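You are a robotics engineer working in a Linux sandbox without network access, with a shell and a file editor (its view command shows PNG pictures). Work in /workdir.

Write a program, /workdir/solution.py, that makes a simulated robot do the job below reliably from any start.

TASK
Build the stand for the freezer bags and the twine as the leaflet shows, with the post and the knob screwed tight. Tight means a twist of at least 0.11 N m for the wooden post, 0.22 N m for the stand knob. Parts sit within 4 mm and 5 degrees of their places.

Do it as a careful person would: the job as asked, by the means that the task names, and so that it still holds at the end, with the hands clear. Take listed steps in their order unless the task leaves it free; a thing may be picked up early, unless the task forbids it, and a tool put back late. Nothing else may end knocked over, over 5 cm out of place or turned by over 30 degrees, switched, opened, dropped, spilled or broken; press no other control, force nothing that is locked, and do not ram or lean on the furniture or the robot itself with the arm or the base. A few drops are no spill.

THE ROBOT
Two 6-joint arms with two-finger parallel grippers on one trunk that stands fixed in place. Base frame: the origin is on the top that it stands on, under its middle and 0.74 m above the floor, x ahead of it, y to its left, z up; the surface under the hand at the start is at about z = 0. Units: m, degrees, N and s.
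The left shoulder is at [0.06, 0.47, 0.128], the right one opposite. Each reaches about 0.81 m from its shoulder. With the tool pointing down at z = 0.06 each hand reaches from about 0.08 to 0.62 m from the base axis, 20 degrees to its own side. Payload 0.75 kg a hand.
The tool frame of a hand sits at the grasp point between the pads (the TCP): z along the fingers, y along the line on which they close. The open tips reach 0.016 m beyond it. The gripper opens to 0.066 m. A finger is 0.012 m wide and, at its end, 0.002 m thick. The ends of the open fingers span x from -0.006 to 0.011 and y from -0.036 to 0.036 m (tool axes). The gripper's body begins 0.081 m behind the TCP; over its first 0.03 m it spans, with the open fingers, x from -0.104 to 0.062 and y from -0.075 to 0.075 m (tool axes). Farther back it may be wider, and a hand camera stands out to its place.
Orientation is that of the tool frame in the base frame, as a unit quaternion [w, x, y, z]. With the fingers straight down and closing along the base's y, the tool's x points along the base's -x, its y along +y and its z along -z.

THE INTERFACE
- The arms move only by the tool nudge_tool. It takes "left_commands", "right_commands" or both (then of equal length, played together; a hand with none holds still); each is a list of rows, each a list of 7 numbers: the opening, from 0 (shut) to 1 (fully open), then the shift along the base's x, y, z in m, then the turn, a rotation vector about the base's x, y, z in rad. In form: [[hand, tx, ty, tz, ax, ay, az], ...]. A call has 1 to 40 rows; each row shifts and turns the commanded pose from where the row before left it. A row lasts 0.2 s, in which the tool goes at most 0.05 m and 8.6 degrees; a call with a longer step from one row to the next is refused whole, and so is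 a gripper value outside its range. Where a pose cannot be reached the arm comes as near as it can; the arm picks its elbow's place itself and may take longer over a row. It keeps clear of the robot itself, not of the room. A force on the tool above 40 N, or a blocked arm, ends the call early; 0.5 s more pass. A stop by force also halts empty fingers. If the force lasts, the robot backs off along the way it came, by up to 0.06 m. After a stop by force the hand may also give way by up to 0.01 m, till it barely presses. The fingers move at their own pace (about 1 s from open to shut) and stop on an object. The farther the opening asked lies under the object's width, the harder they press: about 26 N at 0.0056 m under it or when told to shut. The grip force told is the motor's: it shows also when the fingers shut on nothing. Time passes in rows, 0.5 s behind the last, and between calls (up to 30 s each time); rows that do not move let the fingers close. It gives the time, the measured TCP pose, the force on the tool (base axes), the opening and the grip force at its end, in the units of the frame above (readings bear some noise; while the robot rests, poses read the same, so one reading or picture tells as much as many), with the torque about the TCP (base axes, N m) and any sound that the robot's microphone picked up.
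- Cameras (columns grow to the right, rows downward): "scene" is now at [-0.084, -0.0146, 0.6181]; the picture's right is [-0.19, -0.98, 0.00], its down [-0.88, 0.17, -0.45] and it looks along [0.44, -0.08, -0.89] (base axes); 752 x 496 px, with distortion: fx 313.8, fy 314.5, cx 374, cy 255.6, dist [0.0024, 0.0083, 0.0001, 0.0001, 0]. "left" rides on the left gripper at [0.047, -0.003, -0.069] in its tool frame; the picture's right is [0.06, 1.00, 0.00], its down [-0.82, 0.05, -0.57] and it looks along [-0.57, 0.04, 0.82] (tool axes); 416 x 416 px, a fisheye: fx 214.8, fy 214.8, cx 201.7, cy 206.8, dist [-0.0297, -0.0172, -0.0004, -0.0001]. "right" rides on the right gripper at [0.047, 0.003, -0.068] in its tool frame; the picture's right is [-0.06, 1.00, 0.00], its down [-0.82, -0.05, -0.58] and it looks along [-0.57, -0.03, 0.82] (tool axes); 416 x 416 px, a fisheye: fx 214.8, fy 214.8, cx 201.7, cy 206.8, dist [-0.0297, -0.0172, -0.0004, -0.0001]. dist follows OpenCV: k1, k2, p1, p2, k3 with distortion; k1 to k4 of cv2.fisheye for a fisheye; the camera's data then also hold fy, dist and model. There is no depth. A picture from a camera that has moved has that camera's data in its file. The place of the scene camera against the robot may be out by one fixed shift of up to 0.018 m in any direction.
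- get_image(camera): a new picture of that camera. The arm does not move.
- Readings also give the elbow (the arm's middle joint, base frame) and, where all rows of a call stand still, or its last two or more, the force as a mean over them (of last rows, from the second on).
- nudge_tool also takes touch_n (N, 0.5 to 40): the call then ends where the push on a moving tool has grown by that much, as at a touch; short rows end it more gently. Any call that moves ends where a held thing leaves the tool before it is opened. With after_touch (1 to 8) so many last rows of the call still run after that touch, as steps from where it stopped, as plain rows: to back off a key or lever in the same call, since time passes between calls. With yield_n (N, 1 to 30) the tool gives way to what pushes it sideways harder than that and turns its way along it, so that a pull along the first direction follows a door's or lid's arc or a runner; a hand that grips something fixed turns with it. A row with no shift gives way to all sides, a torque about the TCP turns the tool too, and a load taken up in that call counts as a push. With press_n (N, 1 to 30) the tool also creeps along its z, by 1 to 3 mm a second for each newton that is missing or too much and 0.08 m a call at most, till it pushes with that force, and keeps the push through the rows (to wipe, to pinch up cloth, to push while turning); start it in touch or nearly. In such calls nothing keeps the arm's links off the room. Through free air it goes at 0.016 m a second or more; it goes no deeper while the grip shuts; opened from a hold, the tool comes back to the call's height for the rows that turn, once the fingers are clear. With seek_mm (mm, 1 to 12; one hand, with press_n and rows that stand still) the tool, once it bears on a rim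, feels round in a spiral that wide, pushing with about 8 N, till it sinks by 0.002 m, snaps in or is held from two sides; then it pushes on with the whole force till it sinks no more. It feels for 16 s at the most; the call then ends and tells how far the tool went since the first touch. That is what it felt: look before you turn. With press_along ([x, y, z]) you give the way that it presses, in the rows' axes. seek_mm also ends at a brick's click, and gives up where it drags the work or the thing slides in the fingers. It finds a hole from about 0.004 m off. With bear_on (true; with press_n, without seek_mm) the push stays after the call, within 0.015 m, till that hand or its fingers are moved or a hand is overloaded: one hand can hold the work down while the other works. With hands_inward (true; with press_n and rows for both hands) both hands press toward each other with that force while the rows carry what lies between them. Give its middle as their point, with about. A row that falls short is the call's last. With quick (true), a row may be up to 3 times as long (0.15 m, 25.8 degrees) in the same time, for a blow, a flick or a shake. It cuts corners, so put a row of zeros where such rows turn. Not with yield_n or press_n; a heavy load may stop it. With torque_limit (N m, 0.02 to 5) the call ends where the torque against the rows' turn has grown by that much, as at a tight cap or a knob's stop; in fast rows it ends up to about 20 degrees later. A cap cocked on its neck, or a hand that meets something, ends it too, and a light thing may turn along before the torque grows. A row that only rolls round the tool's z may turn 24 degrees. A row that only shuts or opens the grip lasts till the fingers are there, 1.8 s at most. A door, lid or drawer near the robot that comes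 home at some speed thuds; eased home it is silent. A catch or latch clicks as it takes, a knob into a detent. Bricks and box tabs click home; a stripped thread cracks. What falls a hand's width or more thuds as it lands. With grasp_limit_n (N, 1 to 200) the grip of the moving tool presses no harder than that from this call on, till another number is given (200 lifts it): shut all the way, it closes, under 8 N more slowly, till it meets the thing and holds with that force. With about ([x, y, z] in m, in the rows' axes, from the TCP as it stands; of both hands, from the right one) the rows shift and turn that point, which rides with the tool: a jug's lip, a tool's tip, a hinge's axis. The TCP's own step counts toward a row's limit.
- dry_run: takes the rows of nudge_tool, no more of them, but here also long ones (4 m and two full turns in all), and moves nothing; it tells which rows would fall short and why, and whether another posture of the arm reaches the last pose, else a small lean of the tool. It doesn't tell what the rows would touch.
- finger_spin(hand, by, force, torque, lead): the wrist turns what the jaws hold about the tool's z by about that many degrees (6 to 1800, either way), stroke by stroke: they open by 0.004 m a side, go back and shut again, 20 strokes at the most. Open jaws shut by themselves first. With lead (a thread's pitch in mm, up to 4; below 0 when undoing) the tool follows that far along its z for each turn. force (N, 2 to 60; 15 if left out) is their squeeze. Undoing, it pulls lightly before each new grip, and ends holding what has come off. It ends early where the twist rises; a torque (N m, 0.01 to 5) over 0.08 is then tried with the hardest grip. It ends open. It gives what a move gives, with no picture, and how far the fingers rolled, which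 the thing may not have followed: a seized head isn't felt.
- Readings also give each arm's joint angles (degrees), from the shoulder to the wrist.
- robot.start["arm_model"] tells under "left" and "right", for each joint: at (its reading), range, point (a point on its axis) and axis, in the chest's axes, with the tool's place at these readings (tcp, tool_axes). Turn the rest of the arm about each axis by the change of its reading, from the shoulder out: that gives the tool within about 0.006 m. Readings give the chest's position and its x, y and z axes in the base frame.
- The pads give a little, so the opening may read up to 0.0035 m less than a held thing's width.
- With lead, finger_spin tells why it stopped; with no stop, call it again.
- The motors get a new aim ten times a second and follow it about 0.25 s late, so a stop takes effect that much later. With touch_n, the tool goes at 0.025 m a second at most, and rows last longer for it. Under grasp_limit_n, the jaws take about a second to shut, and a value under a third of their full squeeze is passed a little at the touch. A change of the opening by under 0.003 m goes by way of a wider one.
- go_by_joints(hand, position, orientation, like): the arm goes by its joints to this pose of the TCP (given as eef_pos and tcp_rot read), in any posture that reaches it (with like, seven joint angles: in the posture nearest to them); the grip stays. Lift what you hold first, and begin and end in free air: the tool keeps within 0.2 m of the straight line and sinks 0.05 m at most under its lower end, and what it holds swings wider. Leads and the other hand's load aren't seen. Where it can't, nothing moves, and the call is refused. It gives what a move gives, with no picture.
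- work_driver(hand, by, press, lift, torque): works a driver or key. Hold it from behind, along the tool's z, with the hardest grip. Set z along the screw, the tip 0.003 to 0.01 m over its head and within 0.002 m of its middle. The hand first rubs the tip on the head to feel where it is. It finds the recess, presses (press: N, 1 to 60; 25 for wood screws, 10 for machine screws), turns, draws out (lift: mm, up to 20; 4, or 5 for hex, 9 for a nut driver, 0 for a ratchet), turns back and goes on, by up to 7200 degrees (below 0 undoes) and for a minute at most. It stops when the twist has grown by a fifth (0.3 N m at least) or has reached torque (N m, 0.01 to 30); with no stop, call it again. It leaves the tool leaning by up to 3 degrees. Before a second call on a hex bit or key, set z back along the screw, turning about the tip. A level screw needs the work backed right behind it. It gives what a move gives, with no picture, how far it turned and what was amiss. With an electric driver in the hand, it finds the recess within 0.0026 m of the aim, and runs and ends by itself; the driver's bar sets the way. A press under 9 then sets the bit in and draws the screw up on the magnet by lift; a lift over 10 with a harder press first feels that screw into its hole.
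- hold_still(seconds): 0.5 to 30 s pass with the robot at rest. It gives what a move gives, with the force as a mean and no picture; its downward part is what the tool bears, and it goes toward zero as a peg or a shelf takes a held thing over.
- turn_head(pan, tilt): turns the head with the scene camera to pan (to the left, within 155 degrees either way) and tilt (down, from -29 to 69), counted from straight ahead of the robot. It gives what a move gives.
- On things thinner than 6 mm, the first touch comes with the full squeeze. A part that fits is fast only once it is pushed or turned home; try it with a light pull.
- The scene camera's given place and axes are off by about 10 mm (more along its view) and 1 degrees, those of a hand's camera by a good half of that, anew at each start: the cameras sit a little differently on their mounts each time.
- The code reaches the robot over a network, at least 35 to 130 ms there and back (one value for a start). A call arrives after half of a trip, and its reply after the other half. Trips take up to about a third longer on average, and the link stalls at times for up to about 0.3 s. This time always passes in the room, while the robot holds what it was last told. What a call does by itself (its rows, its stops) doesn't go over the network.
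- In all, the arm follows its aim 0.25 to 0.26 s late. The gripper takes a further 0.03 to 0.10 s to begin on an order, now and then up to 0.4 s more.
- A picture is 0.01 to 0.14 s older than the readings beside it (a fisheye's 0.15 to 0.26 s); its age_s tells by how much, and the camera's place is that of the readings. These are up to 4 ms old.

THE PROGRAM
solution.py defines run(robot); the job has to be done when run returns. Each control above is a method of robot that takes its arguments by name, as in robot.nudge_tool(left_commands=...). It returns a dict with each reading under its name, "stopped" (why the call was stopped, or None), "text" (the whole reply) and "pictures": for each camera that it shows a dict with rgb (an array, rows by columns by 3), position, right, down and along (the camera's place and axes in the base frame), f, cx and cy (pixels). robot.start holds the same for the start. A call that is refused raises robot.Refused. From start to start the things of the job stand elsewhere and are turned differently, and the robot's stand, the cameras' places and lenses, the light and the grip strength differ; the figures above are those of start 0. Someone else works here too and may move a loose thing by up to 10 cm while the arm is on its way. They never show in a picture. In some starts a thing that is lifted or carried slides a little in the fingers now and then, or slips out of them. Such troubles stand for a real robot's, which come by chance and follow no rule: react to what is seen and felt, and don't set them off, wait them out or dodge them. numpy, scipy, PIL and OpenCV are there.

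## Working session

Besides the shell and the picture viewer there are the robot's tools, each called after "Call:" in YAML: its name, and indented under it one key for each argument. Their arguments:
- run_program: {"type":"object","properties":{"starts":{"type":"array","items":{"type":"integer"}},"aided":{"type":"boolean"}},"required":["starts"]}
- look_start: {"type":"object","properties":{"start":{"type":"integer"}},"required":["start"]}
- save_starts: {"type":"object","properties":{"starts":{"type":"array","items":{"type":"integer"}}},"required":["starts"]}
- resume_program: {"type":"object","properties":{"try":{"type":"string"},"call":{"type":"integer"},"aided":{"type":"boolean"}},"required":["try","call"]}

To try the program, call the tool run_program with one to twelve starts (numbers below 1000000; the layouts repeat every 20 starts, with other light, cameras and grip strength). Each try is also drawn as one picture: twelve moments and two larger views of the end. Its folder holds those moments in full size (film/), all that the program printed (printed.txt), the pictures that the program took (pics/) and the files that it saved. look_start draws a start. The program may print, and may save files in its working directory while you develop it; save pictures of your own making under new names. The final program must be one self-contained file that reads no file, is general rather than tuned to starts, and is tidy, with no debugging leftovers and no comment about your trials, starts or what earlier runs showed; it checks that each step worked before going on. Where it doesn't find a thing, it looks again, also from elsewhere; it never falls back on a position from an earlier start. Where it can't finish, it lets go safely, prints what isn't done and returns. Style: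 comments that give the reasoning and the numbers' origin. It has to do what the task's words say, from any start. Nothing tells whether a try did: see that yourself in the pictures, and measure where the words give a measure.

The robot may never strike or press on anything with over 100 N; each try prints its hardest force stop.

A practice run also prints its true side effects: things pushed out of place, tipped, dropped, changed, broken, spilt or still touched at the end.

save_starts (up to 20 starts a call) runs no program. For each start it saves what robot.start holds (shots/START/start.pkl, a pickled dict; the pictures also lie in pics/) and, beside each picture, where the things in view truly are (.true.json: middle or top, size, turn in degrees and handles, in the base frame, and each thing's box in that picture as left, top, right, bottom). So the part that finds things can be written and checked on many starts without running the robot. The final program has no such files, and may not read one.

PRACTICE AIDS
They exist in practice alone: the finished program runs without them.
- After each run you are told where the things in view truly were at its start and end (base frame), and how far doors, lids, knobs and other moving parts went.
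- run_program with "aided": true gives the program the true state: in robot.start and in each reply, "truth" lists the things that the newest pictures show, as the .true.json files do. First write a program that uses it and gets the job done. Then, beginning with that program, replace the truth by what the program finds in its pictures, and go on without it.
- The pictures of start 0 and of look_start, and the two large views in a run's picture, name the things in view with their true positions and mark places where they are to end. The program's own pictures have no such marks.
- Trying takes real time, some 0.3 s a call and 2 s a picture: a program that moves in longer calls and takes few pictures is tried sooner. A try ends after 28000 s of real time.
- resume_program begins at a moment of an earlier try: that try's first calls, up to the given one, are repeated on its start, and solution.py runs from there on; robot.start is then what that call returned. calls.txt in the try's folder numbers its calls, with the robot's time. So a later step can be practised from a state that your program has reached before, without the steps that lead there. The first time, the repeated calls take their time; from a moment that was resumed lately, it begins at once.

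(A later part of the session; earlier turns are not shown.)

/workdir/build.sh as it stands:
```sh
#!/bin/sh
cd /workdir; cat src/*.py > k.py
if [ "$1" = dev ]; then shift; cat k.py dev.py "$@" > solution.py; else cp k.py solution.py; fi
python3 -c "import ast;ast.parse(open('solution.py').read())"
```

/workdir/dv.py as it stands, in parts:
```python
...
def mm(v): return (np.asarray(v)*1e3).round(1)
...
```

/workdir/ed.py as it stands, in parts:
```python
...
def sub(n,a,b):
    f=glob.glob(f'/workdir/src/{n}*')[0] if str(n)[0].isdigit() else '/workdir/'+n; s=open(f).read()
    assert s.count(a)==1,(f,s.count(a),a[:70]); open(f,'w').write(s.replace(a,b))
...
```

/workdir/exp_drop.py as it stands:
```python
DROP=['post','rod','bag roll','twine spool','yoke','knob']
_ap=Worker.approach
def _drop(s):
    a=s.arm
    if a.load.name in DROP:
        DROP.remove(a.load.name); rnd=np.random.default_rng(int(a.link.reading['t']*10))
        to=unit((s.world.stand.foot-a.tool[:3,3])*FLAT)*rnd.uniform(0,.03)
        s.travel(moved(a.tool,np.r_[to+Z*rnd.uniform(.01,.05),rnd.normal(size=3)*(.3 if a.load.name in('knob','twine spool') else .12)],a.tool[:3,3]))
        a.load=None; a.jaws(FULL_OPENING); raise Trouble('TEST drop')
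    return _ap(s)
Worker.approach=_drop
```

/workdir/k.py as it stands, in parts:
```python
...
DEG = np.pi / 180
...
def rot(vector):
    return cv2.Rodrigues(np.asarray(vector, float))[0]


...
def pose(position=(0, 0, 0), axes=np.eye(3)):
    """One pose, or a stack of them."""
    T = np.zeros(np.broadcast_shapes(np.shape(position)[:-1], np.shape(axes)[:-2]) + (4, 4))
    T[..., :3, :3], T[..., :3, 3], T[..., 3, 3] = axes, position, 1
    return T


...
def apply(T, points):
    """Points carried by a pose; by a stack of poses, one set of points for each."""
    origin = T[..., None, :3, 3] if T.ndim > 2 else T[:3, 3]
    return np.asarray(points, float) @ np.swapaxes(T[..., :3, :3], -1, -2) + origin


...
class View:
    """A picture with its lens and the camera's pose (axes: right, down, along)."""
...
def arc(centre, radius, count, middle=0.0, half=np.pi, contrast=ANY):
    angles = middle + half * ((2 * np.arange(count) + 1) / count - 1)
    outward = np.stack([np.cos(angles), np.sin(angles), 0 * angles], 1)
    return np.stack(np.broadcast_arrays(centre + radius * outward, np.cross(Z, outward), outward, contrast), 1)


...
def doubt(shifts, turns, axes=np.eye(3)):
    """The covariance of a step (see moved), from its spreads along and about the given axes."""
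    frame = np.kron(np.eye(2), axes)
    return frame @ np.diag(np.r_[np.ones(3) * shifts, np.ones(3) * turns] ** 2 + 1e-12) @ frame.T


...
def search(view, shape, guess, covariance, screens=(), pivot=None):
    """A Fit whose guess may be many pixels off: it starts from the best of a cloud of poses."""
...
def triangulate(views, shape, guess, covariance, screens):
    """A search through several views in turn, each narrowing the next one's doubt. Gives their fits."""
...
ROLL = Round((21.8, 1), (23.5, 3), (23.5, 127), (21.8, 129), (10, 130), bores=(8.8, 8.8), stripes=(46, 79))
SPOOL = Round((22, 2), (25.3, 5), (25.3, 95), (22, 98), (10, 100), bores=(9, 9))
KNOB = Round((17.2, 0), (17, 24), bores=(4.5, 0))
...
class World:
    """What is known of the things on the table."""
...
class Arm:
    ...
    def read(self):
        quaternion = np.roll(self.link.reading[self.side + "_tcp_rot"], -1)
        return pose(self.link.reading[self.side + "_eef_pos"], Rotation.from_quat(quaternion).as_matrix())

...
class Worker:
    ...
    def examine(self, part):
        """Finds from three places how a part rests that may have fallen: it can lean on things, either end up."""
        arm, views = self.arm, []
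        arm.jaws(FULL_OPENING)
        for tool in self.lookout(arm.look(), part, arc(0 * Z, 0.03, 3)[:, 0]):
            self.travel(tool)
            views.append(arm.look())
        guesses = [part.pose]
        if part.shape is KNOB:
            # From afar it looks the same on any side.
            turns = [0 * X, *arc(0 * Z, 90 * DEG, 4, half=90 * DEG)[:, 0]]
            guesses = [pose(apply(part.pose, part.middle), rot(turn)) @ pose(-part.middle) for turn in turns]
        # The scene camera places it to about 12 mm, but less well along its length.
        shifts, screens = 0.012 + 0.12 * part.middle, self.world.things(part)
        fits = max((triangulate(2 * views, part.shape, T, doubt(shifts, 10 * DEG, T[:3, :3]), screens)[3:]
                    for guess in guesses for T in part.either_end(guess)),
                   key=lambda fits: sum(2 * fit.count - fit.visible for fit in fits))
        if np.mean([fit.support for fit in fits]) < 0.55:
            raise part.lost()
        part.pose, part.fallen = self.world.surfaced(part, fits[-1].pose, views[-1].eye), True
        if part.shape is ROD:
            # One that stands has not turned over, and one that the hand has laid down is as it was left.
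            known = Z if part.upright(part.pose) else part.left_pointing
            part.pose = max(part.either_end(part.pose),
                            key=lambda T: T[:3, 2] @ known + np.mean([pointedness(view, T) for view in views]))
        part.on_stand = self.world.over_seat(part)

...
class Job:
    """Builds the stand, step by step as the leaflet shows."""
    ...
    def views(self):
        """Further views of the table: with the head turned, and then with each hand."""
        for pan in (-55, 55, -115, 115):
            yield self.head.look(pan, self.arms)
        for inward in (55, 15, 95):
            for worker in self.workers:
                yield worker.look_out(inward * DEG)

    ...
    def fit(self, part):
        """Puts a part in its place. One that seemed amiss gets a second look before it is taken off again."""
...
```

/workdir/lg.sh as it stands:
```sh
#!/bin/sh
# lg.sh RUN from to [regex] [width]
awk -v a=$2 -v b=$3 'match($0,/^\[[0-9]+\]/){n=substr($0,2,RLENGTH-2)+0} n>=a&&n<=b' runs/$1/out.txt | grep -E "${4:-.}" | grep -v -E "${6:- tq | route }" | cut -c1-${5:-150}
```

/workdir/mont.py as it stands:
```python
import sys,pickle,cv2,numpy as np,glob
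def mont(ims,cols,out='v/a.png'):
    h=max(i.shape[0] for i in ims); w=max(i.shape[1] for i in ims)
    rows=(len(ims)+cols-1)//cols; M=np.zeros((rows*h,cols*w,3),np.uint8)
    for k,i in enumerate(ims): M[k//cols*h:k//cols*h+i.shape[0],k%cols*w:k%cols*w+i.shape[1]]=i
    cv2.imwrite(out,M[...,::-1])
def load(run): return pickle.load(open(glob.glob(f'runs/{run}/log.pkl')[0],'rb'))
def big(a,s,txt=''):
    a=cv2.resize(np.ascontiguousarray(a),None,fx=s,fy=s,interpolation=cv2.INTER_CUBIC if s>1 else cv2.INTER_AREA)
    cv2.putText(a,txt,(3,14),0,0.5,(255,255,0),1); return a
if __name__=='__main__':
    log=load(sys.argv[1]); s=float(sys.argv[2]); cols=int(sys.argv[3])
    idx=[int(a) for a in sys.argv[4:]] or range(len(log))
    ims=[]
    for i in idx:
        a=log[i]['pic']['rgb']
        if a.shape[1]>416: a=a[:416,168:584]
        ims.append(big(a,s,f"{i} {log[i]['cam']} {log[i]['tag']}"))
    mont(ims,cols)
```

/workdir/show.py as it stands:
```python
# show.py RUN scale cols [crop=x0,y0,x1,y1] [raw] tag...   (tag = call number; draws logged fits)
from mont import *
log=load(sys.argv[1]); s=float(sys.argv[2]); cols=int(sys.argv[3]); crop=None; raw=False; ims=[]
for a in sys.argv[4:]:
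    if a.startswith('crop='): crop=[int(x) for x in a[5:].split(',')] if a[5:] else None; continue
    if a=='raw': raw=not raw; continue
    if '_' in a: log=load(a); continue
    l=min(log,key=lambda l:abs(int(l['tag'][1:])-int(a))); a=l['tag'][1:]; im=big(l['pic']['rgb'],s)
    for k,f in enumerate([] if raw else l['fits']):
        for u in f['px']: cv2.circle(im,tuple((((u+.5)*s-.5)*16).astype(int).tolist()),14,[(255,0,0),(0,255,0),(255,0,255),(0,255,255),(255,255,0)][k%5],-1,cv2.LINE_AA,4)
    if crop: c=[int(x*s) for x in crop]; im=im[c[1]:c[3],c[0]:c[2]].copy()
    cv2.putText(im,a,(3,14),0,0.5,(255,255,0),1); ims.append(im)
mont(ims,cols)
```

View /workdir/v/a.png

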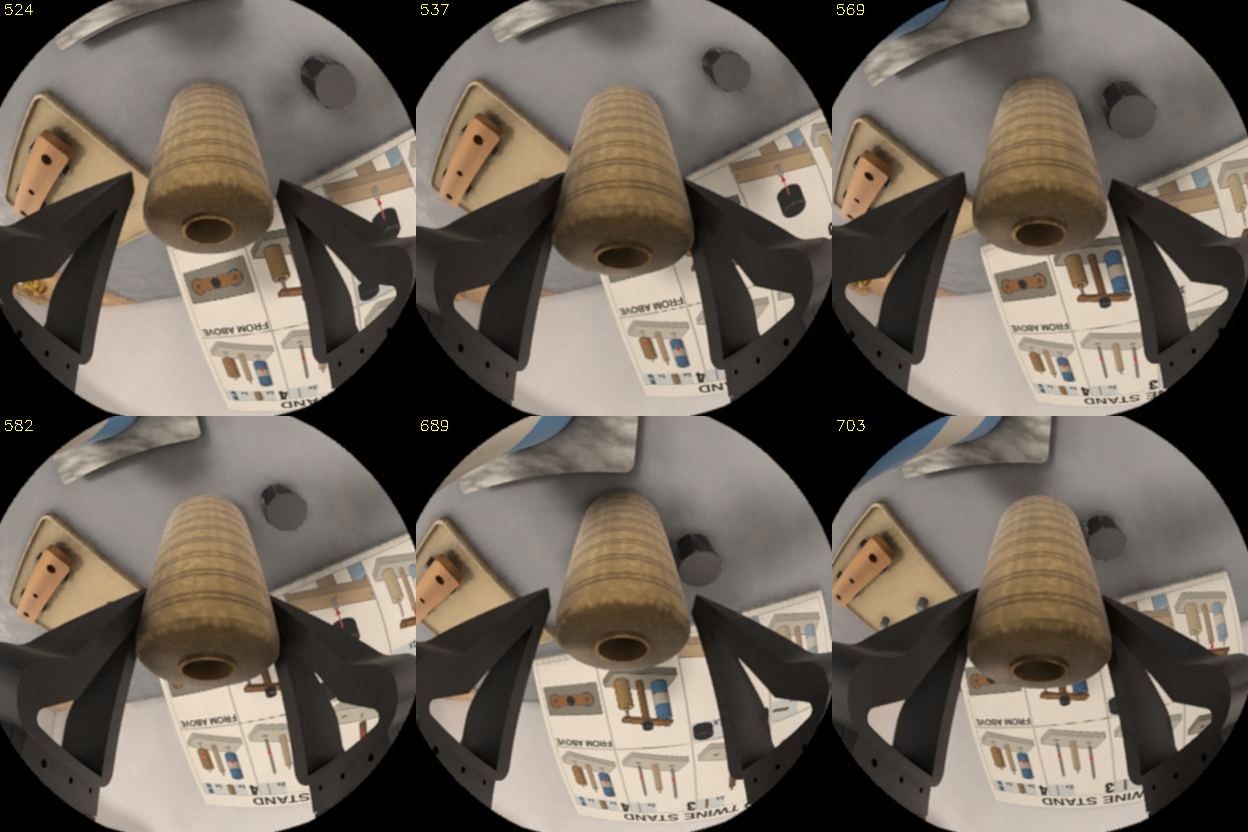

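```bash
cd /workdir && cat > t39.py <<'E'
import re,glob,sys
rows=[]
for d in sorted(glob.glob('runs/0[2-9][0-9]_start*')):
    if int(d[5:8])<int(sys.argv[1]): continue
    try: L=open(d+'/out.txt').read().split('\n')
    except: continue
    part=None; cur=None
    for l in L:
        if m:=re.search(r'== add (.*) t ',l): part=m[1]; cur=None
        if m:=re.search(r'\[(\d+)\]  plan \w+ (\S+) (\w+) grasp \((.*)\) lean (\S+)',l):
            cur=dict(run=d[5:],n=m[1],part=part,side=m[3],g=m[4],lean=m[5],w=[],out=''); rows.append(cur)
        if cur and (m:=re.search(r' load .* w (\S+) slid',l)): cur['w'].append(float(m[1]))
        if cur and ('left the tool' in l or 'has slipped' in l): cur['out']='OUT'
        if cur and 'SLIDE' in l and not cur['out']: cur['out']='slide'
import collections
for p in ['post','rod','bag roll','twine spool','yoke','knob']:
    R=[r for r in rows if r['part']==p]
    print(p,len(R),collections.Counter(r['out'] for r in R))
    print('  first widths',sorted(collections.Counter(round(r['w'][0]*1e3,1) for r in R if r['w']).items()))
    for r in R:
        if r['out']=='OUT': print('   ',r)
E
python3 t39.py 31; sed -n 1,206p src/30_shapes.py | grep -n -A22 '^POST'
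```

```text
post 40 Counter({'': 37, 'slide': 3})
  first widths [(21.8, 1), (22.3, 1), (22.5, 2), (22.6, 5), (22.7, 7), (22.8, 5), (22.9, 1)]
rod 68 Counter({'': 65, 'slide': 2, 'OUT': 1})
  first widths [(8.6, 1), (8.7, 1), (8.8, 5), (8.9, 8), (9.0, 20), (9.1, 6), (9.2, 5), (9.3, 1), (46.2, 1), (46.9, 1), (50.5, 1)]
    {'run': '038_start67', 'n': '364', 'part': 'rod', 'side': 'left', 'g': '-9.3 2.5 112.5', 'lean': '-105', 'w': [], 'out': 'OUT'}
bag roll 29 Counter({'': 24, 'slide': 4, 'OUT': 1})
  first widths [(45.9, 4), (46.0, 2), (46.2, 2), (46.4, 2), (46.5, 2), (46.6, 1), (46.7, 1), (46.8, 1), (46.9, 4), (47.2, 2), (47.3, 2), (47.4, 1), (47.5, 1)]
    {'run': '038_start40', 'n': '611', 'part': 'bag roll', 'side': 'right', 'g': '0.0 0.0 100.0', 'lean': '17', 'w': [], 'out': 'OUT'}
twine spool 23 Counter({'': 19, 'slide': 2, 'OUT': 2})
  first widths [(49.8, 4), (49.9, 1), (50.2, 1), (50.3, 1), (50.4, 1), (50.7, 1), (50.8, 4), (50.9, 1), (51.0, 5), (51.2, 1), (51.4, 1)]
    {'run': '043_start94', 'n': '510', 'part': 'twine spool', 'side': 'left', 'g': '0.0 0.0 82.0', 'lean': '17', 'w': [0.0498], 'out': 'OUT'}
    {'run': '043_start94', 'n': '556', 'part': 'twine spool', 'side': 'left', 'g': '0.0 0.0 82.0', 'lean': '17', 'w': [0.0503], 'out': 'OUT'}
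yoke 23 Counter({'': 15, 'slide': 6, 'OUT': 2})
  first widths [(35.0, 1), (35.1, 1), (35.2, 7), (35.3, 7), (35.4, 3)]
    {'run': '040_start50', 'n': '568', 'part': 'yoke', 'side': 'right', 'g': '2.7 0.0 13.6', 'lean': '17', 'w': [], 'out': 'OUT'}
    {'run': '040_start50', 'n': '612', 'part': 'yoke', 'side': 'right', 'g': '-2.7 0.0 13.6', 'lean': '17', 'w': [], 'out': 'OUT'}
knob 26 Counter({'': 25, 'slide': 1})
  first widths [(33.4, 1), (33.5, 1), (33.6, 2), (33.7, 1), (33.8, 5), (34.0, 1), (34.2, 1), (34.3, 3), (34.4, 1), (34.5, 1), (34.6, 3)]
173:POST = Round((12, 0), (12, 140), (4, 140), (4, 162))
174-ROD = Round((5, 0), (5, 167), (2, 177))
175-# A rod is a mirror. Seen along its length it melts into the ground, and only its point shows surely.
176-ROD_POINT = Upper(ROD, 0.15)
177-ROLL = Round((21.8, 1), (23.5, 3), (23.5, 127), (21.8, 129), (10, 130), bores=(8.8, 8.8), stripes=(46, 79))
178-SPOOL = Round((22, 2), (25.3, 5), (25.3, 95), (22, 98), (10, 100), bores=(9, 9))
179-KNOB = Round((17.2, 0), (17, 24), bores=(4.5, 0))
180-
181-# The rack is part of its tray; the post and the two rods stand in it at these places.
182-RACK_PLACES = np.array([[0.056, 0.04, Tray.FLOOR], [-0.004, 0.04, Tray.FLOOR], [-0.058, 0.04, Tray.FLOOR]])
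183-RACK = Slab(0.178, 0.051, 0.03, list(zip(RACK_PLACES[:, 0], (0.0127, 0.0057, 0.0057))))
184:POST_TRAY = Group([Thing(Tray(0.198, 0.188, Tray.RIM), pose()), Thing(RACK, pose([0, 0.04, Tray.FLOOR]))])
185-# The refill tray has two pegs, 43 mm from its rim, and two bars that bear the yoke.
186-PEG, PEG_PLACES, PEG_GAP, BAR_TOP = Round((6, 0), (6, 20)), grid([-0.05, 0.05], [0.04], [0]), 0.043, 0.016
187-REFILL_TRAY = Group([Thing(Tray(0.21, 0.19, Tray.RIM), pose())],
188-                    [Thing(PEG, pose(place)) for place in PEG_PLACES]
189-                    + [Thing(Slab(0.01, 0.05, BAR_TOP), pose([x, -0.05, 0])) for x in (-0.035, 0.035)])
190-# An A3 board that leans back by 28 degrees, and the prop behind it. Its frame is at its lower edge.
191-BOARD = spin(X, 62 * DEG) @ pose([0, 0.1485, -Tray.FLOOR])
192-LEAFLET = Group([Thing(Tray(0.42, 0.297, Tray.FLOOR), BOARD)], [Thing(Slab(0.42, 0.08, 0.2), pose(Y * 0.155))])
193-PRINTED_KNOBS = [-0.058, -0.054, Tray.FLOOR], [-0.021, -0.001, Tray.FLOOR]
194-
195-WHITE = (0.25, 2), (-0.08, 0.08), (-0.1, 0.08)
196-PAPER = (-0.4, 2), (-0.04, 0.08), (-0.1, 0.06)
197-GREY = (-0.7, 0.3), (-0.08, 0.08), (-0.06, 0.1)
198-BLACK = (-3, -0.38), (-0.11, 0.08), (-0.06, 0.12)
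199-WOOD = (-0.9, 0.3), (0.24, 0.5), (-0.7, -0.25)
200-TWINE = (-0.7, 0.35), (0.1, 0.23), (-0.5, -0.2)
201-BEIGE = (-0.3, 0.6), (0.04, 0.17), (-0.33, -0.14)
202-BLUE = (-0.7, 0.7), (-0.8, -0.22), (0.1, 0.6)
203-GREEN = (-0.9, 0.2), (-0.5, -0.15), (-0.3, -0.06)
204-STEEL = None  # has no colour of its own
205-
206-
```

```bash
cd /workdir && cat dv.py; cat src/20_camera.py; ./lg.sh 043_start96 535 575 '.' 170
```

```text
from k import *
from mont import *
np.set_printoptions(precision=4,suppress=True,linewidth=170)
def mm(v): return (np.asarray(v)*1e3).round(1)
def dg(v): return (np.asarray(v)/DEG).round(2)
def start(i): return pickle.load(open(f'shots/{i}/start.pkl','rb'))
def draw(view,items,s=2,txt='',rgb=None):
    a=big(np.clip(view.rgb if rgb is None else rgb,0,255).astype(np.uint8),s,txt)
    for k,(shape,T) in enumerate(items):
        o=placed(T,shape.outline(apply(inv(T),view.eye))); p=view.project(o[:,0])
        for u in p[view.shows(p)]: cv2.circle(a,tuple((((u+.5)*s-.5)*16).astype(int).tolist()),16,[(255,0,0),(0,255,0),(255,0,255),(0,255,255),(255,255,0)][k%5],-1,cv2.LINE_AA,4)
    return a
def logged(run,tag,k=-1):
    l=[l for l in load(run) if l['tag']==f'c{tag}'][0]; v=View(l['pic']); f=l['fits'][k]; v.pose=f['view']; v.blind=f['blind'].astype(np.float32); return l,v,f
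# ---------------------------------------------------------------- pictures


def sample(image, pixels):
    """The image's values at pixel positions of any array shape."""
    flat = np.asarray(pixels, np.float32).reshape(-1, 2)
    count = len(flat)
    padded = np.pad(flat, ((0, -count % 256 if count else 256), (0, 0))).reshape(-1, 256, 2)
    values = cv2.remap(image, padded, None, cv2.INTER_CUBIC, borderMode=cv2.BORDER_REPLICATE)
    return values.reshape(-1, *image.shape[2:])[:count].reshape(pixels.shape[:-1] + image.shape[2:])


class View:
    """A picture with its lens and the camera's pose (axes: right, down, along)."""

    def __init__(self, picture):
        self.rgb = cv2.GaussianBlur(picture["rgb"].astype(np.float32), (0, 0), 0.6)
        axes = np.array([picture["right"], picture["down"], picture["along"]], float).T
        self.pose = pose(picture["position"], rot(rotvec(axes)))
        self.focal = np.array([picture["f"], picture["fy"]])
        self.centre = np.array([picture["cx"], picture["cy"]])
        self.dist = np.array(picture["dist"], float)
        self.fisheye = picture["model"] == "fisheye"
        # Pixels that show nothing of the room: the border, a fisheye's black corners (its
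        # image circle has a radius of 230 px) and, set by the arm, the fingers.
        self.blind = np.ones(self.rgb.shape[:2], np.float32)
        self.blind[3:-3, 3:-3] = 0
        if self.fisheye:
            self.blind[norm(self.pixels() - self.centre) > 222] = 1
        self.softened = {}
        self.earlier = self  # the first view that was taken from the same place

    def soft(self, blur):
        """The logarithm of the blurred picture, in which a contrast is the same in any light."""
        if blur not in self.softened:
            self.softened[blur] = np.log(cv2.GaussianBlur(self.rgb, (0, 0), blur / 2) + 6)
        return self.softened[blur]

    def likeness(self, colour):
        """For each pixel, how well (0 to 1) it suits a colour.

        A colour is a range each of lightness, redness and blueness. All three are counted from
        the grey table's, which takes out the lamp's and the camera's cast."""
        table = self.project(grid(np.arange(0, 0.5, 0.02), np.arange(-0.45, 0.45, 0.02), [0]))
        table = np.vstack([table[self.shows(table)], self.centre])
        red, green, blue = cv2.split(self.soft(1) - np.median(sample(self.soft(1), table), 0))
        likeness = 1
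        for value, (low, high), fade in zip(((red + green + blue) / 3, red - green, blue - green),
                                            colour, (0.25, 0.07, 0.08)):
            likeness = likeness * np.clip(1 - np.maximum(low - value, value - high) / fade, 0, 1)
        return likeness.astype(np.float32)

    def streaks(self):
        """The same for a lying rod, which mirrors the ceiling: a thin, light streak, and rather a new one."""
        now, then = self.soft(1).min(2), self.earlier.soft(1).min(2)
        thin = np.clip(cv2.morphologyEx(now, cv2.MORPH_TOPHAT, np.ones((11, 11))) / 0.12, 0, 1)
        return thin * np.clip(0.55 + 3 * (now - then), 0.55, 1)

    @property
    def eye(self):
        return self.pose[:3, 3]

    def pixels(self):
        return np.moveaxis(np.indices(self.blind.shape)[::-1], 0, -1).astype(float)

    def project(self, points):
        x, y, z = np.moveaxis((np.asarray(points, float) - self.eye) @ self.pose[:3, :3], -1, 0)
        k = self.dist
        if self.fisheye:
            r = np.hypot(x, y) + 1e-12
            angle = np.minimum(np.arctan2(r, z), 1.5)
            scale = angle * np.polyval([*k[::-1], 1], angle**2) / r
            u, v = x * scale, y * scale
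        else:
            z = np.maximum(z, 0.3 * np.hypot(x, y))
            a, b = x / z, y / z
            r2 = a * a + b * b
            scale = np.polyval([k[4], k[1], k[0], 1], r2)
            u = a * scale + 2 * k[2] * a * b + k[3] * (r2 + 2 * a * a)
            v = b * scale + 2 * k[3] * a * b + k[2] * (r2 + 2 * b * b)
        return np.stack([u, v], -1) * self.focal + self.centre

    def rays(self, pixels):
        d = (np.asarray(pixels, float) - self.centre) / self.focal
        if self.fisheye:
            angle = r = norm(d)[..., None]
            for _ in range(8):
                angle = np.minimum(r / np.polyval([*self.dist[::-1], 1], angle**2), 1.5)
            local = np.concatenate([unit(d) * np.sin(angle), np.cos(angle)], -1)
        else:
            d = cv2.undistortPoints(d.reshape(-1, 1, 2), np.eye(3), self.dist).reshape(d.shape)
            local = unit(np.concatenate([d, np.ones_like(d[..., :1])], -1))
        return local @ self.pose[:3, :3].T

    def shows(self, pixels):
        return sample(self.blind, pixels) < 0.5

    def cover(self, balls):
        """Marks spheres (x, y, z, radius) that stand before the camera as blind."""
        for ball in balls[(balls[:, :3] - self.eye) @ self.pose[:3, 2] > 2 * balls[:, 3]]:
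            skin = self.project(ball[:3] + ball[3] * unit(grid(*[[-1, 0, 1]] * 3)))
            cv2.fillConvexPoly(self.blind, cv2.convexHull(skin.astype(np.int32)), 1)

    def trace(self, outline):
        """An outline in the picture: its pixels and the unit normals that point outward."""
        points, along, outward = np.moveaxis(outline, -2, 0)[:3]
        pixels = self.project(points)
        normals = unit(self.project(points + 1e-4 * along) - pixels)[..., ::-1] * [-1, 1]
        side = np.sum((self.project(points + 1e-4 * outward) - pixels) * normals, -1)
        return pixels, normals * np.where(side < 0, -1, 1)[..., None]

    def edges(self, pixels, normals, contrast, reach):
        """The likeliest edge within reach (px) along each normal: its offset and a weight.

        contrast is the direction in RGB in which the inside differs from the outside, or
        zero where any change of colour counts."""
        steps = np.arange(-reach - 1, reach + 1.1, 0.5)
        line = pixels[:, None] + steps[:, None] * normals[:, None]
        beside = normals[:, None, ::-1] * [-1, 1]
        profile = sum(sample(self.rgb, line + k * beside) for k in (-1, 0, 1)) / 3
        change = profile[:, :-2] - profile[:, 2:]
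        slope = np.where(contrast.any(1)[:, None],
                         np.maximum(np.sum(change * contrast[:, None], -1), 0), norm(change))
        before, here, after = slope[:, :-2], slope[:, 1:-1], slope[:, 2:]
        steps = steps[2:-2]
        merit = ((here > before) & (here >= after)) * np.sqrt(here) * np.exp(-(steps / reach) ** 2 / 2)
        best = np.arange(len(pixels)), merit.argmax(1)
        bend = np.maximum(2 * here[best] - before[best] - after[best], 1e-6)
        offsets = steps[best[1]] + np.clip((after[best] - before[best]) / bend / 4, -0.25, 0.25)
        # Grain makes slopes of 2 to 3 grey levels a pixel; from 8 on an edge counts fully.
        weights = np.clip((here[best] - 2.5) / 5.5, 0, 1) * (merit[best] > 0)
        return offsets, weights * self.shows(pixels + offsets[:, None] * normals)


# An outline is an array (n, 4, 3): for each of its samples the point, the direction along the
# edge, a direction out of the thing, and the expected contrast (see View.edges).

ANY, LIGHTER, DARKER, LESS_BLUE = np.zeros(3), unit([1, 1, 1]), unit([-1, -1, -1]), -Z


def line(a, b, count, outward, contrast=ANY):
    a, b = np.asarray(a, float), np.asarray(b, float)
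    points = a + (b - a) * (np.arange(count)[:, None] + 0.5) / count
    return np.stack(np.broadcast_arrays(points, unit(b - a), outward, contrast), 1)


def arc(centre, radius, count, middle=0.0, half=np.pi, contrast=ANY):
    angles = middle + half * ((2 * np.arange(count) + 1) / count - 1)
    outward = np.stack([np.cos(angles), np.sin(angles), 0 * angles], 1)
    return np.stack(np.broadcast_arrays(centre + radius * outward, np.cross(Z, outward), outward, contrast), 1)


def placed(T, outline):
    """An outline taken from a thing's own frame to the pose T, or to each of a stack."""
    result = np.broadcast_to(outline, T.shape[:-2] + outline.shape).copy()
    result[..., :3, :] = outline[:, :3] @ np.swapaxes(T[..., None, :3, :3], -1, -2)
    result[..., 0, :] += T[..., None, :3, 3]
    return result


def in_sight(eye, points, screens):
    """Which points none of the screening things hides, or nearly hides, from the eye."""
    shares = np.linspace(0.05, 0.99, 70)[:, None]
    rays = eye + (points - eye) * shares[..., None]
    slack = np.minimum(0.01 * shares, 0.25 * (1 - shares)) * norm(points - eye)
    seen = np.ones(len(points), bool)
    for thing in screens:
        seen &= (thing.distance(rays) > slack).all(0)
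    return seen


def doubt(shifts, turns, axes=np.eye(3)):
    """The covariance of a step (see moved), from its spreads along and about the given axes."""
    frame = np.kron(np.eye(2), axes)
    return frame @ np.diag(np.r_[np.ones(3) * shifts, np.ones(3) * turns] ** 2 + 1e-12) @ frame.T


class Fit:
    """The pose at which a shape's outline lies on the picture's edges.

    covariance says how far the guess may be off, as a step about the pivot. support is the
    share of the visible outline that met an edge, count the number of such samples, and
    information the inverse covariance of what the picture alone says."""

    def __init__(self, view, shape, guess, covariance, pivot=None, screens=(), reach=5, step=np.zeros(6)):
        pivot = guess[:3, 3] if pivot is None else pivot
        self.prior, self.step, self.pose = inv(covariance), step.copy(), moved(guess, step, pivot)
        swell = 0
        for index, reach in enumerate(np.r_[np.geomspace(reach, 2, 4), 2]):
            if index % 3 == 0:
                whole = shape.outline(apply(inv(self.pose), view.eye))
                own = whole[in_sight(view.eye, apply(self.pose, whole[:, 0]), screens)]
            outline = placed(self.pose, own)
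            points = outline[:, 0]
            pixels, normals = view.trace(outline)
            visible = view.shows(pixels)
            offsets, weights = view.edges(pixels, normals, outline[:, 3], reach)
            weights = weights * visible
            slopes = np.stack([np.sum((view.project(points + 1e-5 * axis) - pixels) * normals, 1) / 1e-5
                               for axis in (X, Y, Z)], 1)
            # Single edges are good to 0.2 px, but neighbours err together: count 0.55 px, and
            # for edges close to the camera the 0.25 mm to which the shapes are known.
            noise = np.hypot(0.55, 0.00025 * norm(slopes))
            slopes = np.hstack([slopes, np.cross(points - pivot - self.step[:3], slopes)])
            for _ in range(4):
                misses = offsets - np.sum((view.project(apply(self.pose, own[:, 0])) - pixels) * normals, 1)
                trust = weights / (1 + (1.8 * (misses - swell) / (noise * reach)) ** 2) ** 2 / noise**2
                # Glare and blur swell or shrink the whole outline by about 0.7 px, which must
                # not be taken for nearness.
                shares = trust / (trust.sum() + 1 / 0.7**2)
                swell, pull = shares @ misses, (slopes - shares @ slopes).T * trust
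                self.information = pull @ slopes
                self.step += np.linalg.solve(self.information + self.prior, pull @ misses - self.prior @ self.step)
                self.pose = moved(guess, self.step, pivot)
        self.count = np.sum(weights * (np.abs(misses - np.clip(swell, -0.7, 0.7)) < 1.7 * noise))
        self.visible = visible.sum()
        # A scrap of outline proves little, so at least 40 % of the whole counts as visible.
        self.support = self.count / max(self.visible, 0.4 * len(whole), 1)

    def merit(self):
        """The support, less what it took to get there from the guess."""
        return self.support - 0.004 * self.step @ self.prior @ self.step


def edge_merit(view, outlines, blur):
    """How well outlines (..., n, 4, 3) lie on edges when a few pixels (blur) don't matter."""
    image = view.soft(blur)
    pixels, normals = view.trace(outlines)
    change = sample(image, pixels - blur * normals) - sample(image, pixels + blur * normals)
    contrast = outlines[..., 3, :]
    step = np.where(contrast.any(-1), np.sum(change * contrast, -1), norm(change))
    # Capped, so that the whole outline counts for more than a few hard edges.
    return np.mean(np.clip(step / 0.5, -0.5, 1) * view.shows(pixels), -1)


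def search(view, shape, guess, covariance, screens=(), pivot=None):
    """A Fit whose guess may be many pixels off: it starts from the best of a cloud of poses."""
    pivot = guess[:3, 3] if pivot is None else pivot
    outline = placed(guess, shape.outline(apply(inv(guess), view.eye)))
    outline = outline[in_sight(view.eye, outline[:, 0], screens)]
    outline = placed(pose(-pivot), outline[::1 + len(outline) // 70])
    random, root = np.random.default_rng(0), np.linalg.cholesky(covariance)
    cloud = np.zeros((1, 6))
    for scatter, count, blur in ((1.2, 1500, 5), (0.35, 40, 3), (0.12, 30, 2)) if len(outline) else ():
        cloud = np.vstack([cloud, (cloud + scatter * random.normal(size=(count, *cloud.shape))).reshape(-1, 6)])
        steps = cloud @ root.T
        poses = pose(pivot + steps[:, :3], Rotation.from_rotvec(steps[:, 3:]).as_matrix())
        merit = edge_merit(view, placed(poses, outline), blur) - 0.002 * norm(cloud) ** 2
        cloud = cloud[np.argsort(-merit)[:15]]
    fits = [Fit(view, shape, guess, covariance, pivot, screens, 5, step) for step in (np.zeros(6), root @ cloud[0])]
    return max(fits, key=Fit.merit)


def triangulate(views, shape, guess, covariance, screens):
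    """A search through several views in turn, each narrowing the next one's doubt. Gives their fits."""
    fits = []
    for view in views:
        fit = search(view, shape, guess, covariance, screens, apply(guess, Z * shape.height / 2))
        # From one view to the next, the camera's place is good to about 1 mm.
        guess, covariance = fit.pose, inv(fit.prior + fit.information / 4) + doubt(0.001, 0.3 * DEG)
        fits.append(fit)
    return fits


[543]  sight right True 0.93:93 moved (0.2 -0.4) err(-0.6 1.7 0.0) tilt0 z0.0 trim (0.1 0.4 0.5) <0.0 0.1 -0.1>
[543]  spot bag roll 0.92:92 moved (0.8 -1.9 1.1) <-0.0 -0.1> err(-0.7 0.9 1.1) tilt0 z0.026
[543]  inspect bag roll (-0.4 -2.0 1.1) true(-0.2 1.6)
[543] == add twine spool t 662.2
[548]  sight head True 0.98:104 moved (0.1 -0.0) err(-0.5 1.7 0.0) tilt0 z0.0 trim (0.0 -0.1 -0.1) <0.0 0.0 -0.0>
[548]   find leaflet 0.53 err(-96.2 1.5 -113.0) tilt0 z0.0 2.0s
[548] survey base:2 tray:1 tray:8 spoo:11 yoke:7 knob:4
[560]   FAILED examine 0.41:33/0.53:51
Trying again, since the twine spool is not where it was
[564]  sight head True 0.98:104 moved (0.1 0.0) err(-0.4 1.7 0.0) tilt0 z0.0 trim (0.0 -0.0 -0.1) <0.0 0.0 -0.0>
[564]   find leaflet 0.51 err(-95.7 1.8 -113.0) tilt0 z0.0 1.8s
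[564] survey base:2 tray:1 tray:8 spoo:8 yoke:6 knob:4
```

```bash
cd /workdir && ./lg.sh 043_start96 395 600 'survey|==|spool|FAIL|glide False|SLIDE|KEY' 170; python3 show.py 043_start96 1 3 554 557 560 569 572 575
```

```text
[444] == add bag roll t 542.4
[448]   find twine spool 0.59 err(6.8 2.0 -14.7) tilt0 z0.0 3.3s
[448] survey base:3 roll:5 tray:2 tray:9 spoo:12 yoke:8 knob:4
[469]  SLIDE bag roll (4.1 1.2 -3.4) tilt 1 18 w 0.0462 rows 15
[485]  SLIDE bag roll (2.6 -0.5 5.4) tilt 2 1 w 0.046 rows 7
[543] == add twine spool t 662.2
[548] survey base:2 tray:1 tray:8 spoo:11 yoke:7 knob:4
[560]   FAILED examine 0.41:33/0.53:51
Trying again, since the twine spool is not where it was
[564] survey base:2 tray:1 tray:8 spoo:8 yoke:6 knob:4
[576]  examine twine spool axis [ 0.01 -0.   -1.  ] 180 err(-1.1 2.5 0.5) tilt0 z0.0 was err(-5.6 6.4 0.0) tilt0 z0.0
[579]  spot twine spool 0.83:68 moved (0.2 -0.3 0.1) <-1.0 -0.4> err(-0.9 2.2 0.6) tilt0 z0.0
[590]  spot twine spool 0.95:81 moved (-1.0 -0.4 0.5) <-0.8 -0.0> err(-1.8 1.8 1.1) tilt0 z0.0
```

View /workdir/v/a.png

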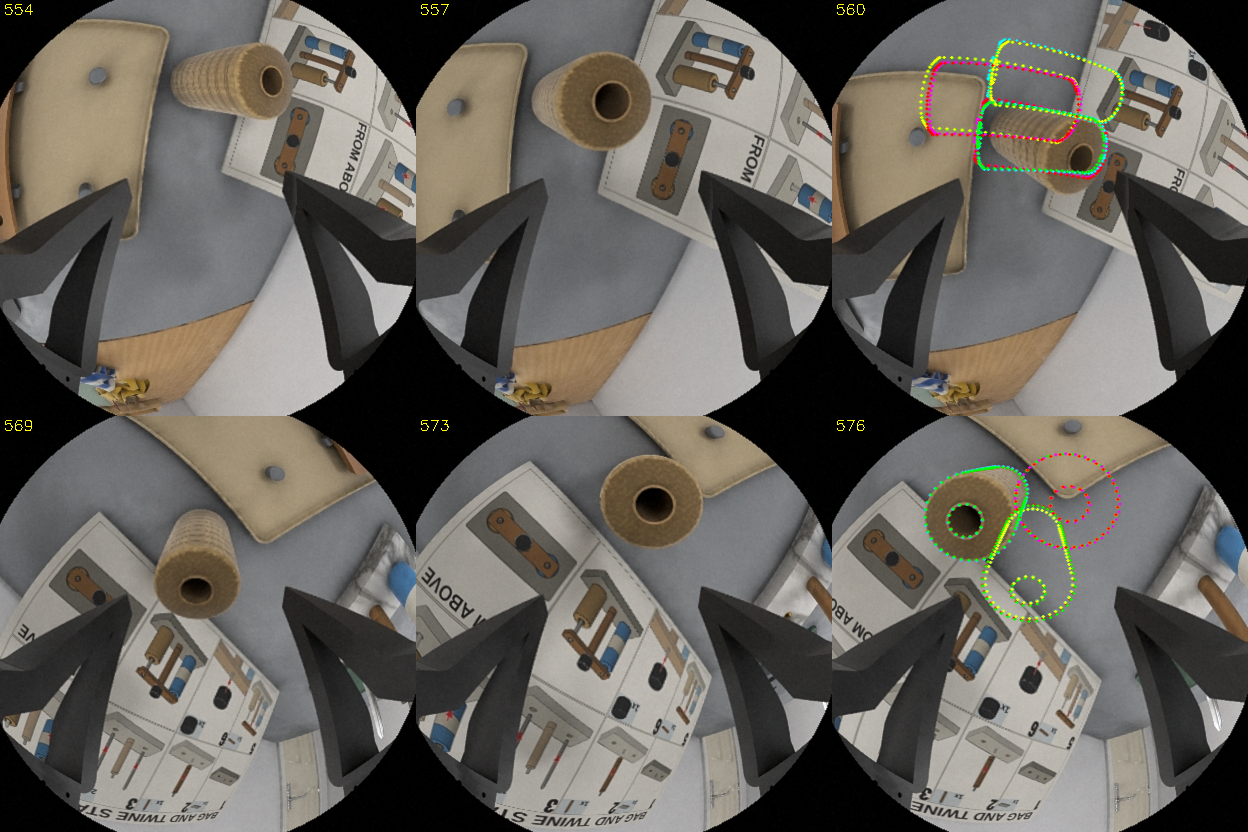

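```bash
cd /workdir && cat ed.py && python3 - <<'E'
from ed import *
sub(70,'''        if part.shape is KNOB:
            # From afar it looks the same on any side.
            turns = [0 * X, *arc(0 * Z, 90 * DEG, 4, half=90 * DEG)[:, 0]]
            guesses = [''','''        if part.shape in (ROLL, SPOOL, KNOB):
            # From afar these stout ones look much the same on any side.
            turns = [0 * X, *arc(0 * Z, 90 * DEG, 4, half=90 * DEG)[:, 0]]
            guesses += [''')
E
./build.sh dev; cat > t40.py <<'E'
from dv import *
import time
for run,tags in (('043_start96',(554,557,560)),('043_start94',(598,601,604)),('043_start94',(637,640,643)),('043_start94',(618,621,624))):
    L={l['tag']:l for l in load(run)}; fits=L[f'c{tags[-1]}']['fits']; views=[]
    for t,f in zip(tags,fits):
        v=View(L[f'c{t}']['pic']); v.pose=f['view']; v.blind=f['blind'].astype(np.float32); views.append(v)
    part=World().spool; part.pose=fits[0]['guess']; t0=time.time()
    turns = [0 * X, *arc(0 * Z, 90 * DEG, 4, half=90 * DEG)[:, 0]]
    guesses=[part.pose]+[pose(apply(part.pose, part.middle), rot(turn)) @ pose(-part.middle) for turn in turns]
    shifts=0.012+0.12*part.middle
    tr=[t for t in L[f'c{tags[-1]}']['truth'] if t['name']=='twine spool'][0]
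    for g in guesses:
        fs=triangulate(2*views,part.shape,g,doubt(shifts,10*DEG,g[:3,:3]),[])[3:]
        print(run,round(sum(2*f.count-f.visible for f in fs)),np.mean([f.support for f in fs]).round(2),mm(apply(fs[-1].pose,part.middle)-tr['centre']),fs[-1].pose[:3,2].round(2))
    print(time.time()-t0)
E
python3 t40.py
```

```text
import glob
def sub(n,a,b):
    f=glob.glob(f'/workdir/src/{n}*')[0] if str(n)[0].isdigit() else '/workdir/'+n; s=open(f).read()
    assert s.count(a)==1,(f,s.count(a),a[:70]); open(f,'w').write(s.replace(a,b))
def between(n,a,z,b):
    "replace from the start of a up to (not including) z"
    f=glob.glob(f'/workdir/src/{n}*')[0] if str(n)[0].isdigit() else '/workdir/'+n; s=open(f).read()
    assert s.count(a)==1,(f,s.count(a),a[:70]); i=s.index(a); j=s.index(z,i+1) if z else len(s); open(f,'w').write(s[:i]+b+s[j:])
043_start96 -13 0.47 [ 0.5  2.8 -1.4] [0.96 0.04 0.29]
043_start96 204 0.89 [-2.   1.3  1.6] [-0.01  0.    1.  ]
043_start96 9 0.52 [  9.2   2.8 -23.5] [-0.98 -0.09 -0.15]
043_start96 -42 0.4 [43.6 33.9  8.5] [-0.14 -0.98 -0.15]
043_start96 -15 0.47 [ 65.2 -27.5 -15.3] [ 0.15 -0.97 -0.2 ]
043_start96 -26 0.44 [ 5.9  3.  -4.4] [0.95 0.04 0.32]
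4.231231689453125
043_start94 -95 0.32 [  8.4   1.4 -21.8] [ 0.94 -0.14 -0.3 ]
043_start94 51 0.6 [2.7 0.2 0.2] [-0.16  0.03  0.99]
043_start94 -61 0.39 [ 16.7  15.5 -33.7] [-0.88 -0.48  0.04]
043_start94 -51 0.39 [ 34.4 -24.5   1.2] [-0.34 -0.91  0.24]
043_start94 -61 0.38 [35.9  9.3  2. ] [ 0.08 -0.99 -0.09]
043_start94 -71 0.37 [ 58.1   8.8 -32.3] [ 0.68 -0.74  0.  ]
4.078310251235962
043_start94 -73 0.34 [ -0.8 -14.7 -13.8] [-0.98  0.05 -0.2 ]
043_start94 176 0.87 [-2.   0.7  0.3] [-0.01  0.    1.  ]
043_start94 -95 0.28 [17.2 15.4  7.1] [-0.93 -0.37  0.04]
043_start94 -69 0.34 [ 24.5 -20.8 -39.8] [-0.02 -0.94  0.33]
043_start94 -62 0.38 [ 15.4 -18.1 -32.7] [ 0.39 -0.92  0.03]
043_start94 -95 0.31 [  1.6  -4.9 -13.3] [ 0.9  -0.43 -0.1 ]
4.180161714553833
043_start94 -39 0.42 [-367.  -631.5  -33.7] [-0.05 -0.06  1.  ]
043_start94 -39 0.42 [-367.  -631.5  -33.7] [-0.05 -0.06  1.  ]
043_start94 25 0.56 [-403.6 -561.1    5.2] [-1.    0.01  0.06]
043_start94 10 0.52 [-356.2 -643.2  -36.8] [-0.22 -0.97  0.04]
043_start94 17 0.54 [-356.8 -636.7    7.3] [ 0.01 -0.99  0.14]
043_start94 -61 0.37 [-385.6 -604.5    8.9] [ 0.91 -0.41 -0.02]
4.722615003585815
```

```bash
cd /workdir && cat > t41.py <<'E'
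from dv import *
import glob,re
for d in sorted(glob.glob('runs/0[34][0-9]_start*')):
    try: txt=open(d+'/out.txt').read()
    except: continue
    ex=re.findall(r'\[(\d+)\] +(examine.*|FAILED examine.*)',txt)
    if not ex or int(d[5:8])<36: continue
    L={l['tag']:l for l in load(d[5:])}
    for n,t in ex:
        if f'c{n}' not in L: continue
        f=L[f'c{n}']['fits']
        if len(f)<6 or len(f)%6: continue
        s=np.array([x['support'] for x in f]).reshape(-1,6)[:,3:].mean(1)
        print(d[5:],n,f[0]['shape'],s.max().round(2),re.sub(r'axis \[.*\]','',t)[:75])
E
python3 t41.py
```

```text
038_start40 96 ['POST'] 0.96 examine post  87 err(0.4 3.6 -1.3) tilt86 z-0.001 was err(16.2 5.2 -0.0) ti
038_start40 171 ['POST'] 0.96 examine post  0 err(-2.5 4.2 -0.6) tilt0 z0.0 was err(8.5 2.1 0.0) tilt0 z0
038_start40 440 ['ROD'] 0.69 examine rod  86 err(-2.2 4.2 1.9) tilt86 z0.003 was err(1.5 1.6 0.0) tilt86
038_start40 659 ['ROLL'] 0.87 examine bag roll  1 err(-0.0 2.5 0.7) tilt0 z0.0 was err(-21.2 15.6 0.0) ti
038_start40 780 ['SPOOL'] 0.87 examine twine spool  1 err(1.6 5.2 1.0) tilt0 z0.0 was err(-1.6 4.2 0.0) ti
038_start40 911 ['YOKE'] 0.98 examine yoke  2 err(3.0 3.1 -0.4) tilt0 z0.016 was err(-0.4 5.0 0.0) tilt0 
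038_start40 1022 ['KNOB'] 0.89 examine knob  176 err(-0.3 3.9 0.2) tilt180 z0.0 was err(0.5 4.0 0.0) tilt1
038_start40 1043 ['KNOB'] 0.83 examine knob  177 err(-0.8 3.6 1.3) tilt180 z0.0 was err(1.4 3.6 0.0) tilt1
038_start40 1106 ['KNOB'] 0.83 examine knob  88 err(-0.9 2.3 0.1) tilt88 z-0.007 was err(-2.5 1.8 -1.6) ti
038_start59 96 ['POST'] 0.89 examine post  96 err(-2.9 0.6 -3.3) tilt96 z-0.007 was err(-5.4 0.3 4.0) ti
038_start59 113 ['POST'] 0.88 examine post  96 err(-2.1 0.4 -3.6) tilt96 z-0.007 was err(-4.3 -2.0 4.0) t
038_start59 130 ['POST'] 0.91 examine post  97 err(-1.5 -0.5 -2.5) tilt96 z-0.007 was err(-12.0 12.3 4.0)
038_start59 147 ['POST'] 0.9 examine post  97 err(-2.0 1.5 -3.4) tilt96 z-0.007 was err(-22.3 8.4 20.0) 
038_start59 164 ['POST'] 0.93 examine post  97 err(-1.6 -0.8 -1.6) tilt96 z-0.007 was err(-22.2 8.3 20.0)
038_start59 181 ['POST'] 0.85 examine post  97 err(-2.4 0.1 -3.6) tilt96 z-0.007 was err(-11.7 12.3 4.0) 
038_start59 198 ['POST'] 0.88 examine post  97 err(-2.1 0.5 -3.2) tilt96 z-0.007 was err(-11.7 12.4 4.0) 
038_start67 95 ['POST'] 0.98 examine post  0 err(-1.6 2.4 -0.7) tilt0 z0.034 was err(0.6 -2.8 0.0) tilt0
038_start67 364 ['ROD'] 0.77 examine rod  95 err(0.6 21.5 4.3) tilt95 z0.024 was err(1.5 2.3 1.0) tilt95
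038_start67 410 ['ROD'] 0.87 examine rod  95 err(-0.3 2.9 -0.2) tilt95 z0.023 was err(2.3 8.0 1.0) tilt9
038_start67 472 ['ROD'] 0.83 examine rod  91 err(2.4 3.4 -4.9) tilt90 z-0.002 was err(-11.4 -15.3 10.0) 
038_start67 487 ['ROD'] 0.9 examine rod  90 err(9.1 1.8 -12.4) tilt90 z-0.002 was err(-11.1 -15.2 10.0)
038_start67 502 ['ROD'] 0.76 examine rod  75 err(-17.3 4.1 -17.4) tilt90 z-0.002 was err(-11.0 -15.0 10.
038_start67 517 ['ROD'] 0.85 examine rod  90 err(-2.9 3.3 -7.3) tilt90 z-0.002 was err(-11.2 -14.9 10.0)
038_start67 532 ['ROD'] 0.9 examine rod  89 err(-1.3 3.5 0.5) tilt90 z-0.002 was err(-11.0 -14.8 10.0) 
038_start67 754 ['ROLL'] 0.88 examine bag roll  89 err(0.5 0.7 0.2) tilt90 z-0.008 was err(10.6 -5.5 9.5)
038_start67 809 ['ROLL'] 0.89 examine bag roll  89 err(1.9 0.8 -0.3) tilt90 z-0.008 was err(6.7 5.1 0.0) 
038_start67 941 ['SPOOL'] 0.87 examine twine spool  93 err(2.2 0.8 -6.9) tilt90 z-0.003 was err(-7.7 14.8 
038_start67 1062 ['YOKE'] 0.97 examine yoke  0 err(0.6 -0.1 -0.4) tilt0 z0.016 was err(3.3 6.3 0.0) tilt0 
038_start67 1163 ['KNOB'] 0.89 examine knob  90 err(0.7 2.2 -2.9) tilt90 z-0.001 was err(0.3 -1.2 -6.0) ti
038_start68 99 ['POST'] 0.98 examine post  95 err(5.7 3.0 -2.3) tilt95 z-0.002 was err(6.5 19.6 5.0) til
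038_start68 371 ['ROD'] 0.7 examine rod  85 err(5.1 1.8 -3.1) tilt86 z0.002 was err(-1.7 -3.9 0.0) tilt
038_start68 410 ['ROD'] 0.78 examine rod  93 err(6.3 -7.5 -2.5) tilt86 z0.002 was err(-1.5 -2.4 -1.2) ti
038_start68 447 ['ROD'] 0.74 examine rod  93 err(3.0 -4.7 1.2) tilt86 z0.002 was err(-2.3 -3.4 0.0) tilt
038_start68 760 ['ROLL'] 0.88 examine bag roll  89 err(2.9 2.2 -0.5) tilt90 z-0.006 was err(0.9 11.2 9.5)
038_start68 962 ['ROLL'] 0.92 examine bag roll  180 err(4.6 0.2 -0.3) tilt180 z0.0 was err(5.1 7.3 1.1) t
038_start68 1281 ['ROLL'] 0.92 examine bag roll  0 err(2.0 0.9 1.5) tilt180 z0.0 was err(8.8 6.5 -0.3) til
038_start68 1621 ['ROLL'] 0.92 examine bag roll  0 err(1.5 0.1 2.7) tilt180 z0.0 was err(0.9 14.2 9.0) til
040_start47 571 ['ROLL'] 0.82 examine bag roll  179 err(0.7 1.2 -1.8) tilt0 z0.026 was err(0.4 2.3 -1.4) 
040_start49 706 ['KNOB'] 0.91 examine knob  2 err(-1.7 -3.5 0.3) tilt0 z0.0 was err(-3.7 -2.1 0.0) tilt0 
040_start50 612 ['YOKE'] 0.99 examine yoke  0 err(3.6 2.9 0.6) tilt0 z0.016 was err(4.1 6.2 0.0) tilt0 z0
040_start50 698 ['YOKE'] 0.98 examine yoke  1 err(3.9 3.4 0.3) tilt0 z0.016 was err(4.4 22.7 0.0) tilt0 z
043_start94 556 ['SPOOL'] 0.82 examine twine spool  179 err(-0.9 0.2 0.3) tilt0 z0.0 was err(-0.9 -1.9 0.0
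043_start94 604 ['SPOOL'] 0.31 FAILED examine 0.26:22/0.22:18
043_start94 624 ['SPOOL'] 0.43 FAILED examine 0.45:38/0.36:33
043_start94 643 ['SPOOL'] 0.33 FAILED examine 0.25:18/0.28:19
043_start94 676 ['SPOOL'] 0.88 examine twine spool  178 err(-2.2 1.3 0.4) tilt0 z0.0 was err(-3.8 3.8 0.0)
043_start96 560 ['SPOOL'] 0.5 FAILED examine 0.41:33/0.53:51
043_start96 576 ['SPOOL'] 0.88 examine twine spool  180 err(-1.1 2.5 0.5) tilt0 z0.0 was err(-5.6 6.4 0.0)
```

```bash
cd /workdir && python3 - <<'E'
from ed import *
sub(70,'''        if np.mean([fit.support for fit in fits]) < 0.55:
''','''        # The part itself gets 0.7 and more, a chance likeness up to 0.55.
        if np.mean([fit.support for fit in fits]) < 0.62:
''')
E
sed "1s/.*/DROP=['rod','rod2']/" exp_drop.py > exp.py; cat >> exp.py <<'E'
_add=Job.add
def _a(s,p):
    if p.name=='bag roll': raise SystemExit
    _add(s,p)
    if p.name=='rod':
        print('rod tilt',[(t['tilt'],t['centre']) for t in TRUTH[0] if t['name']=='pointed rod'])
        if 'rod2' in DROP: DROP[:]=['rod']
Job.add=_a
_r2=run
def run(robot):
    try: _r2(robot)
    except SystemExit: pass
E
./build.sh dev exp.py
```

```text
(no output)
```

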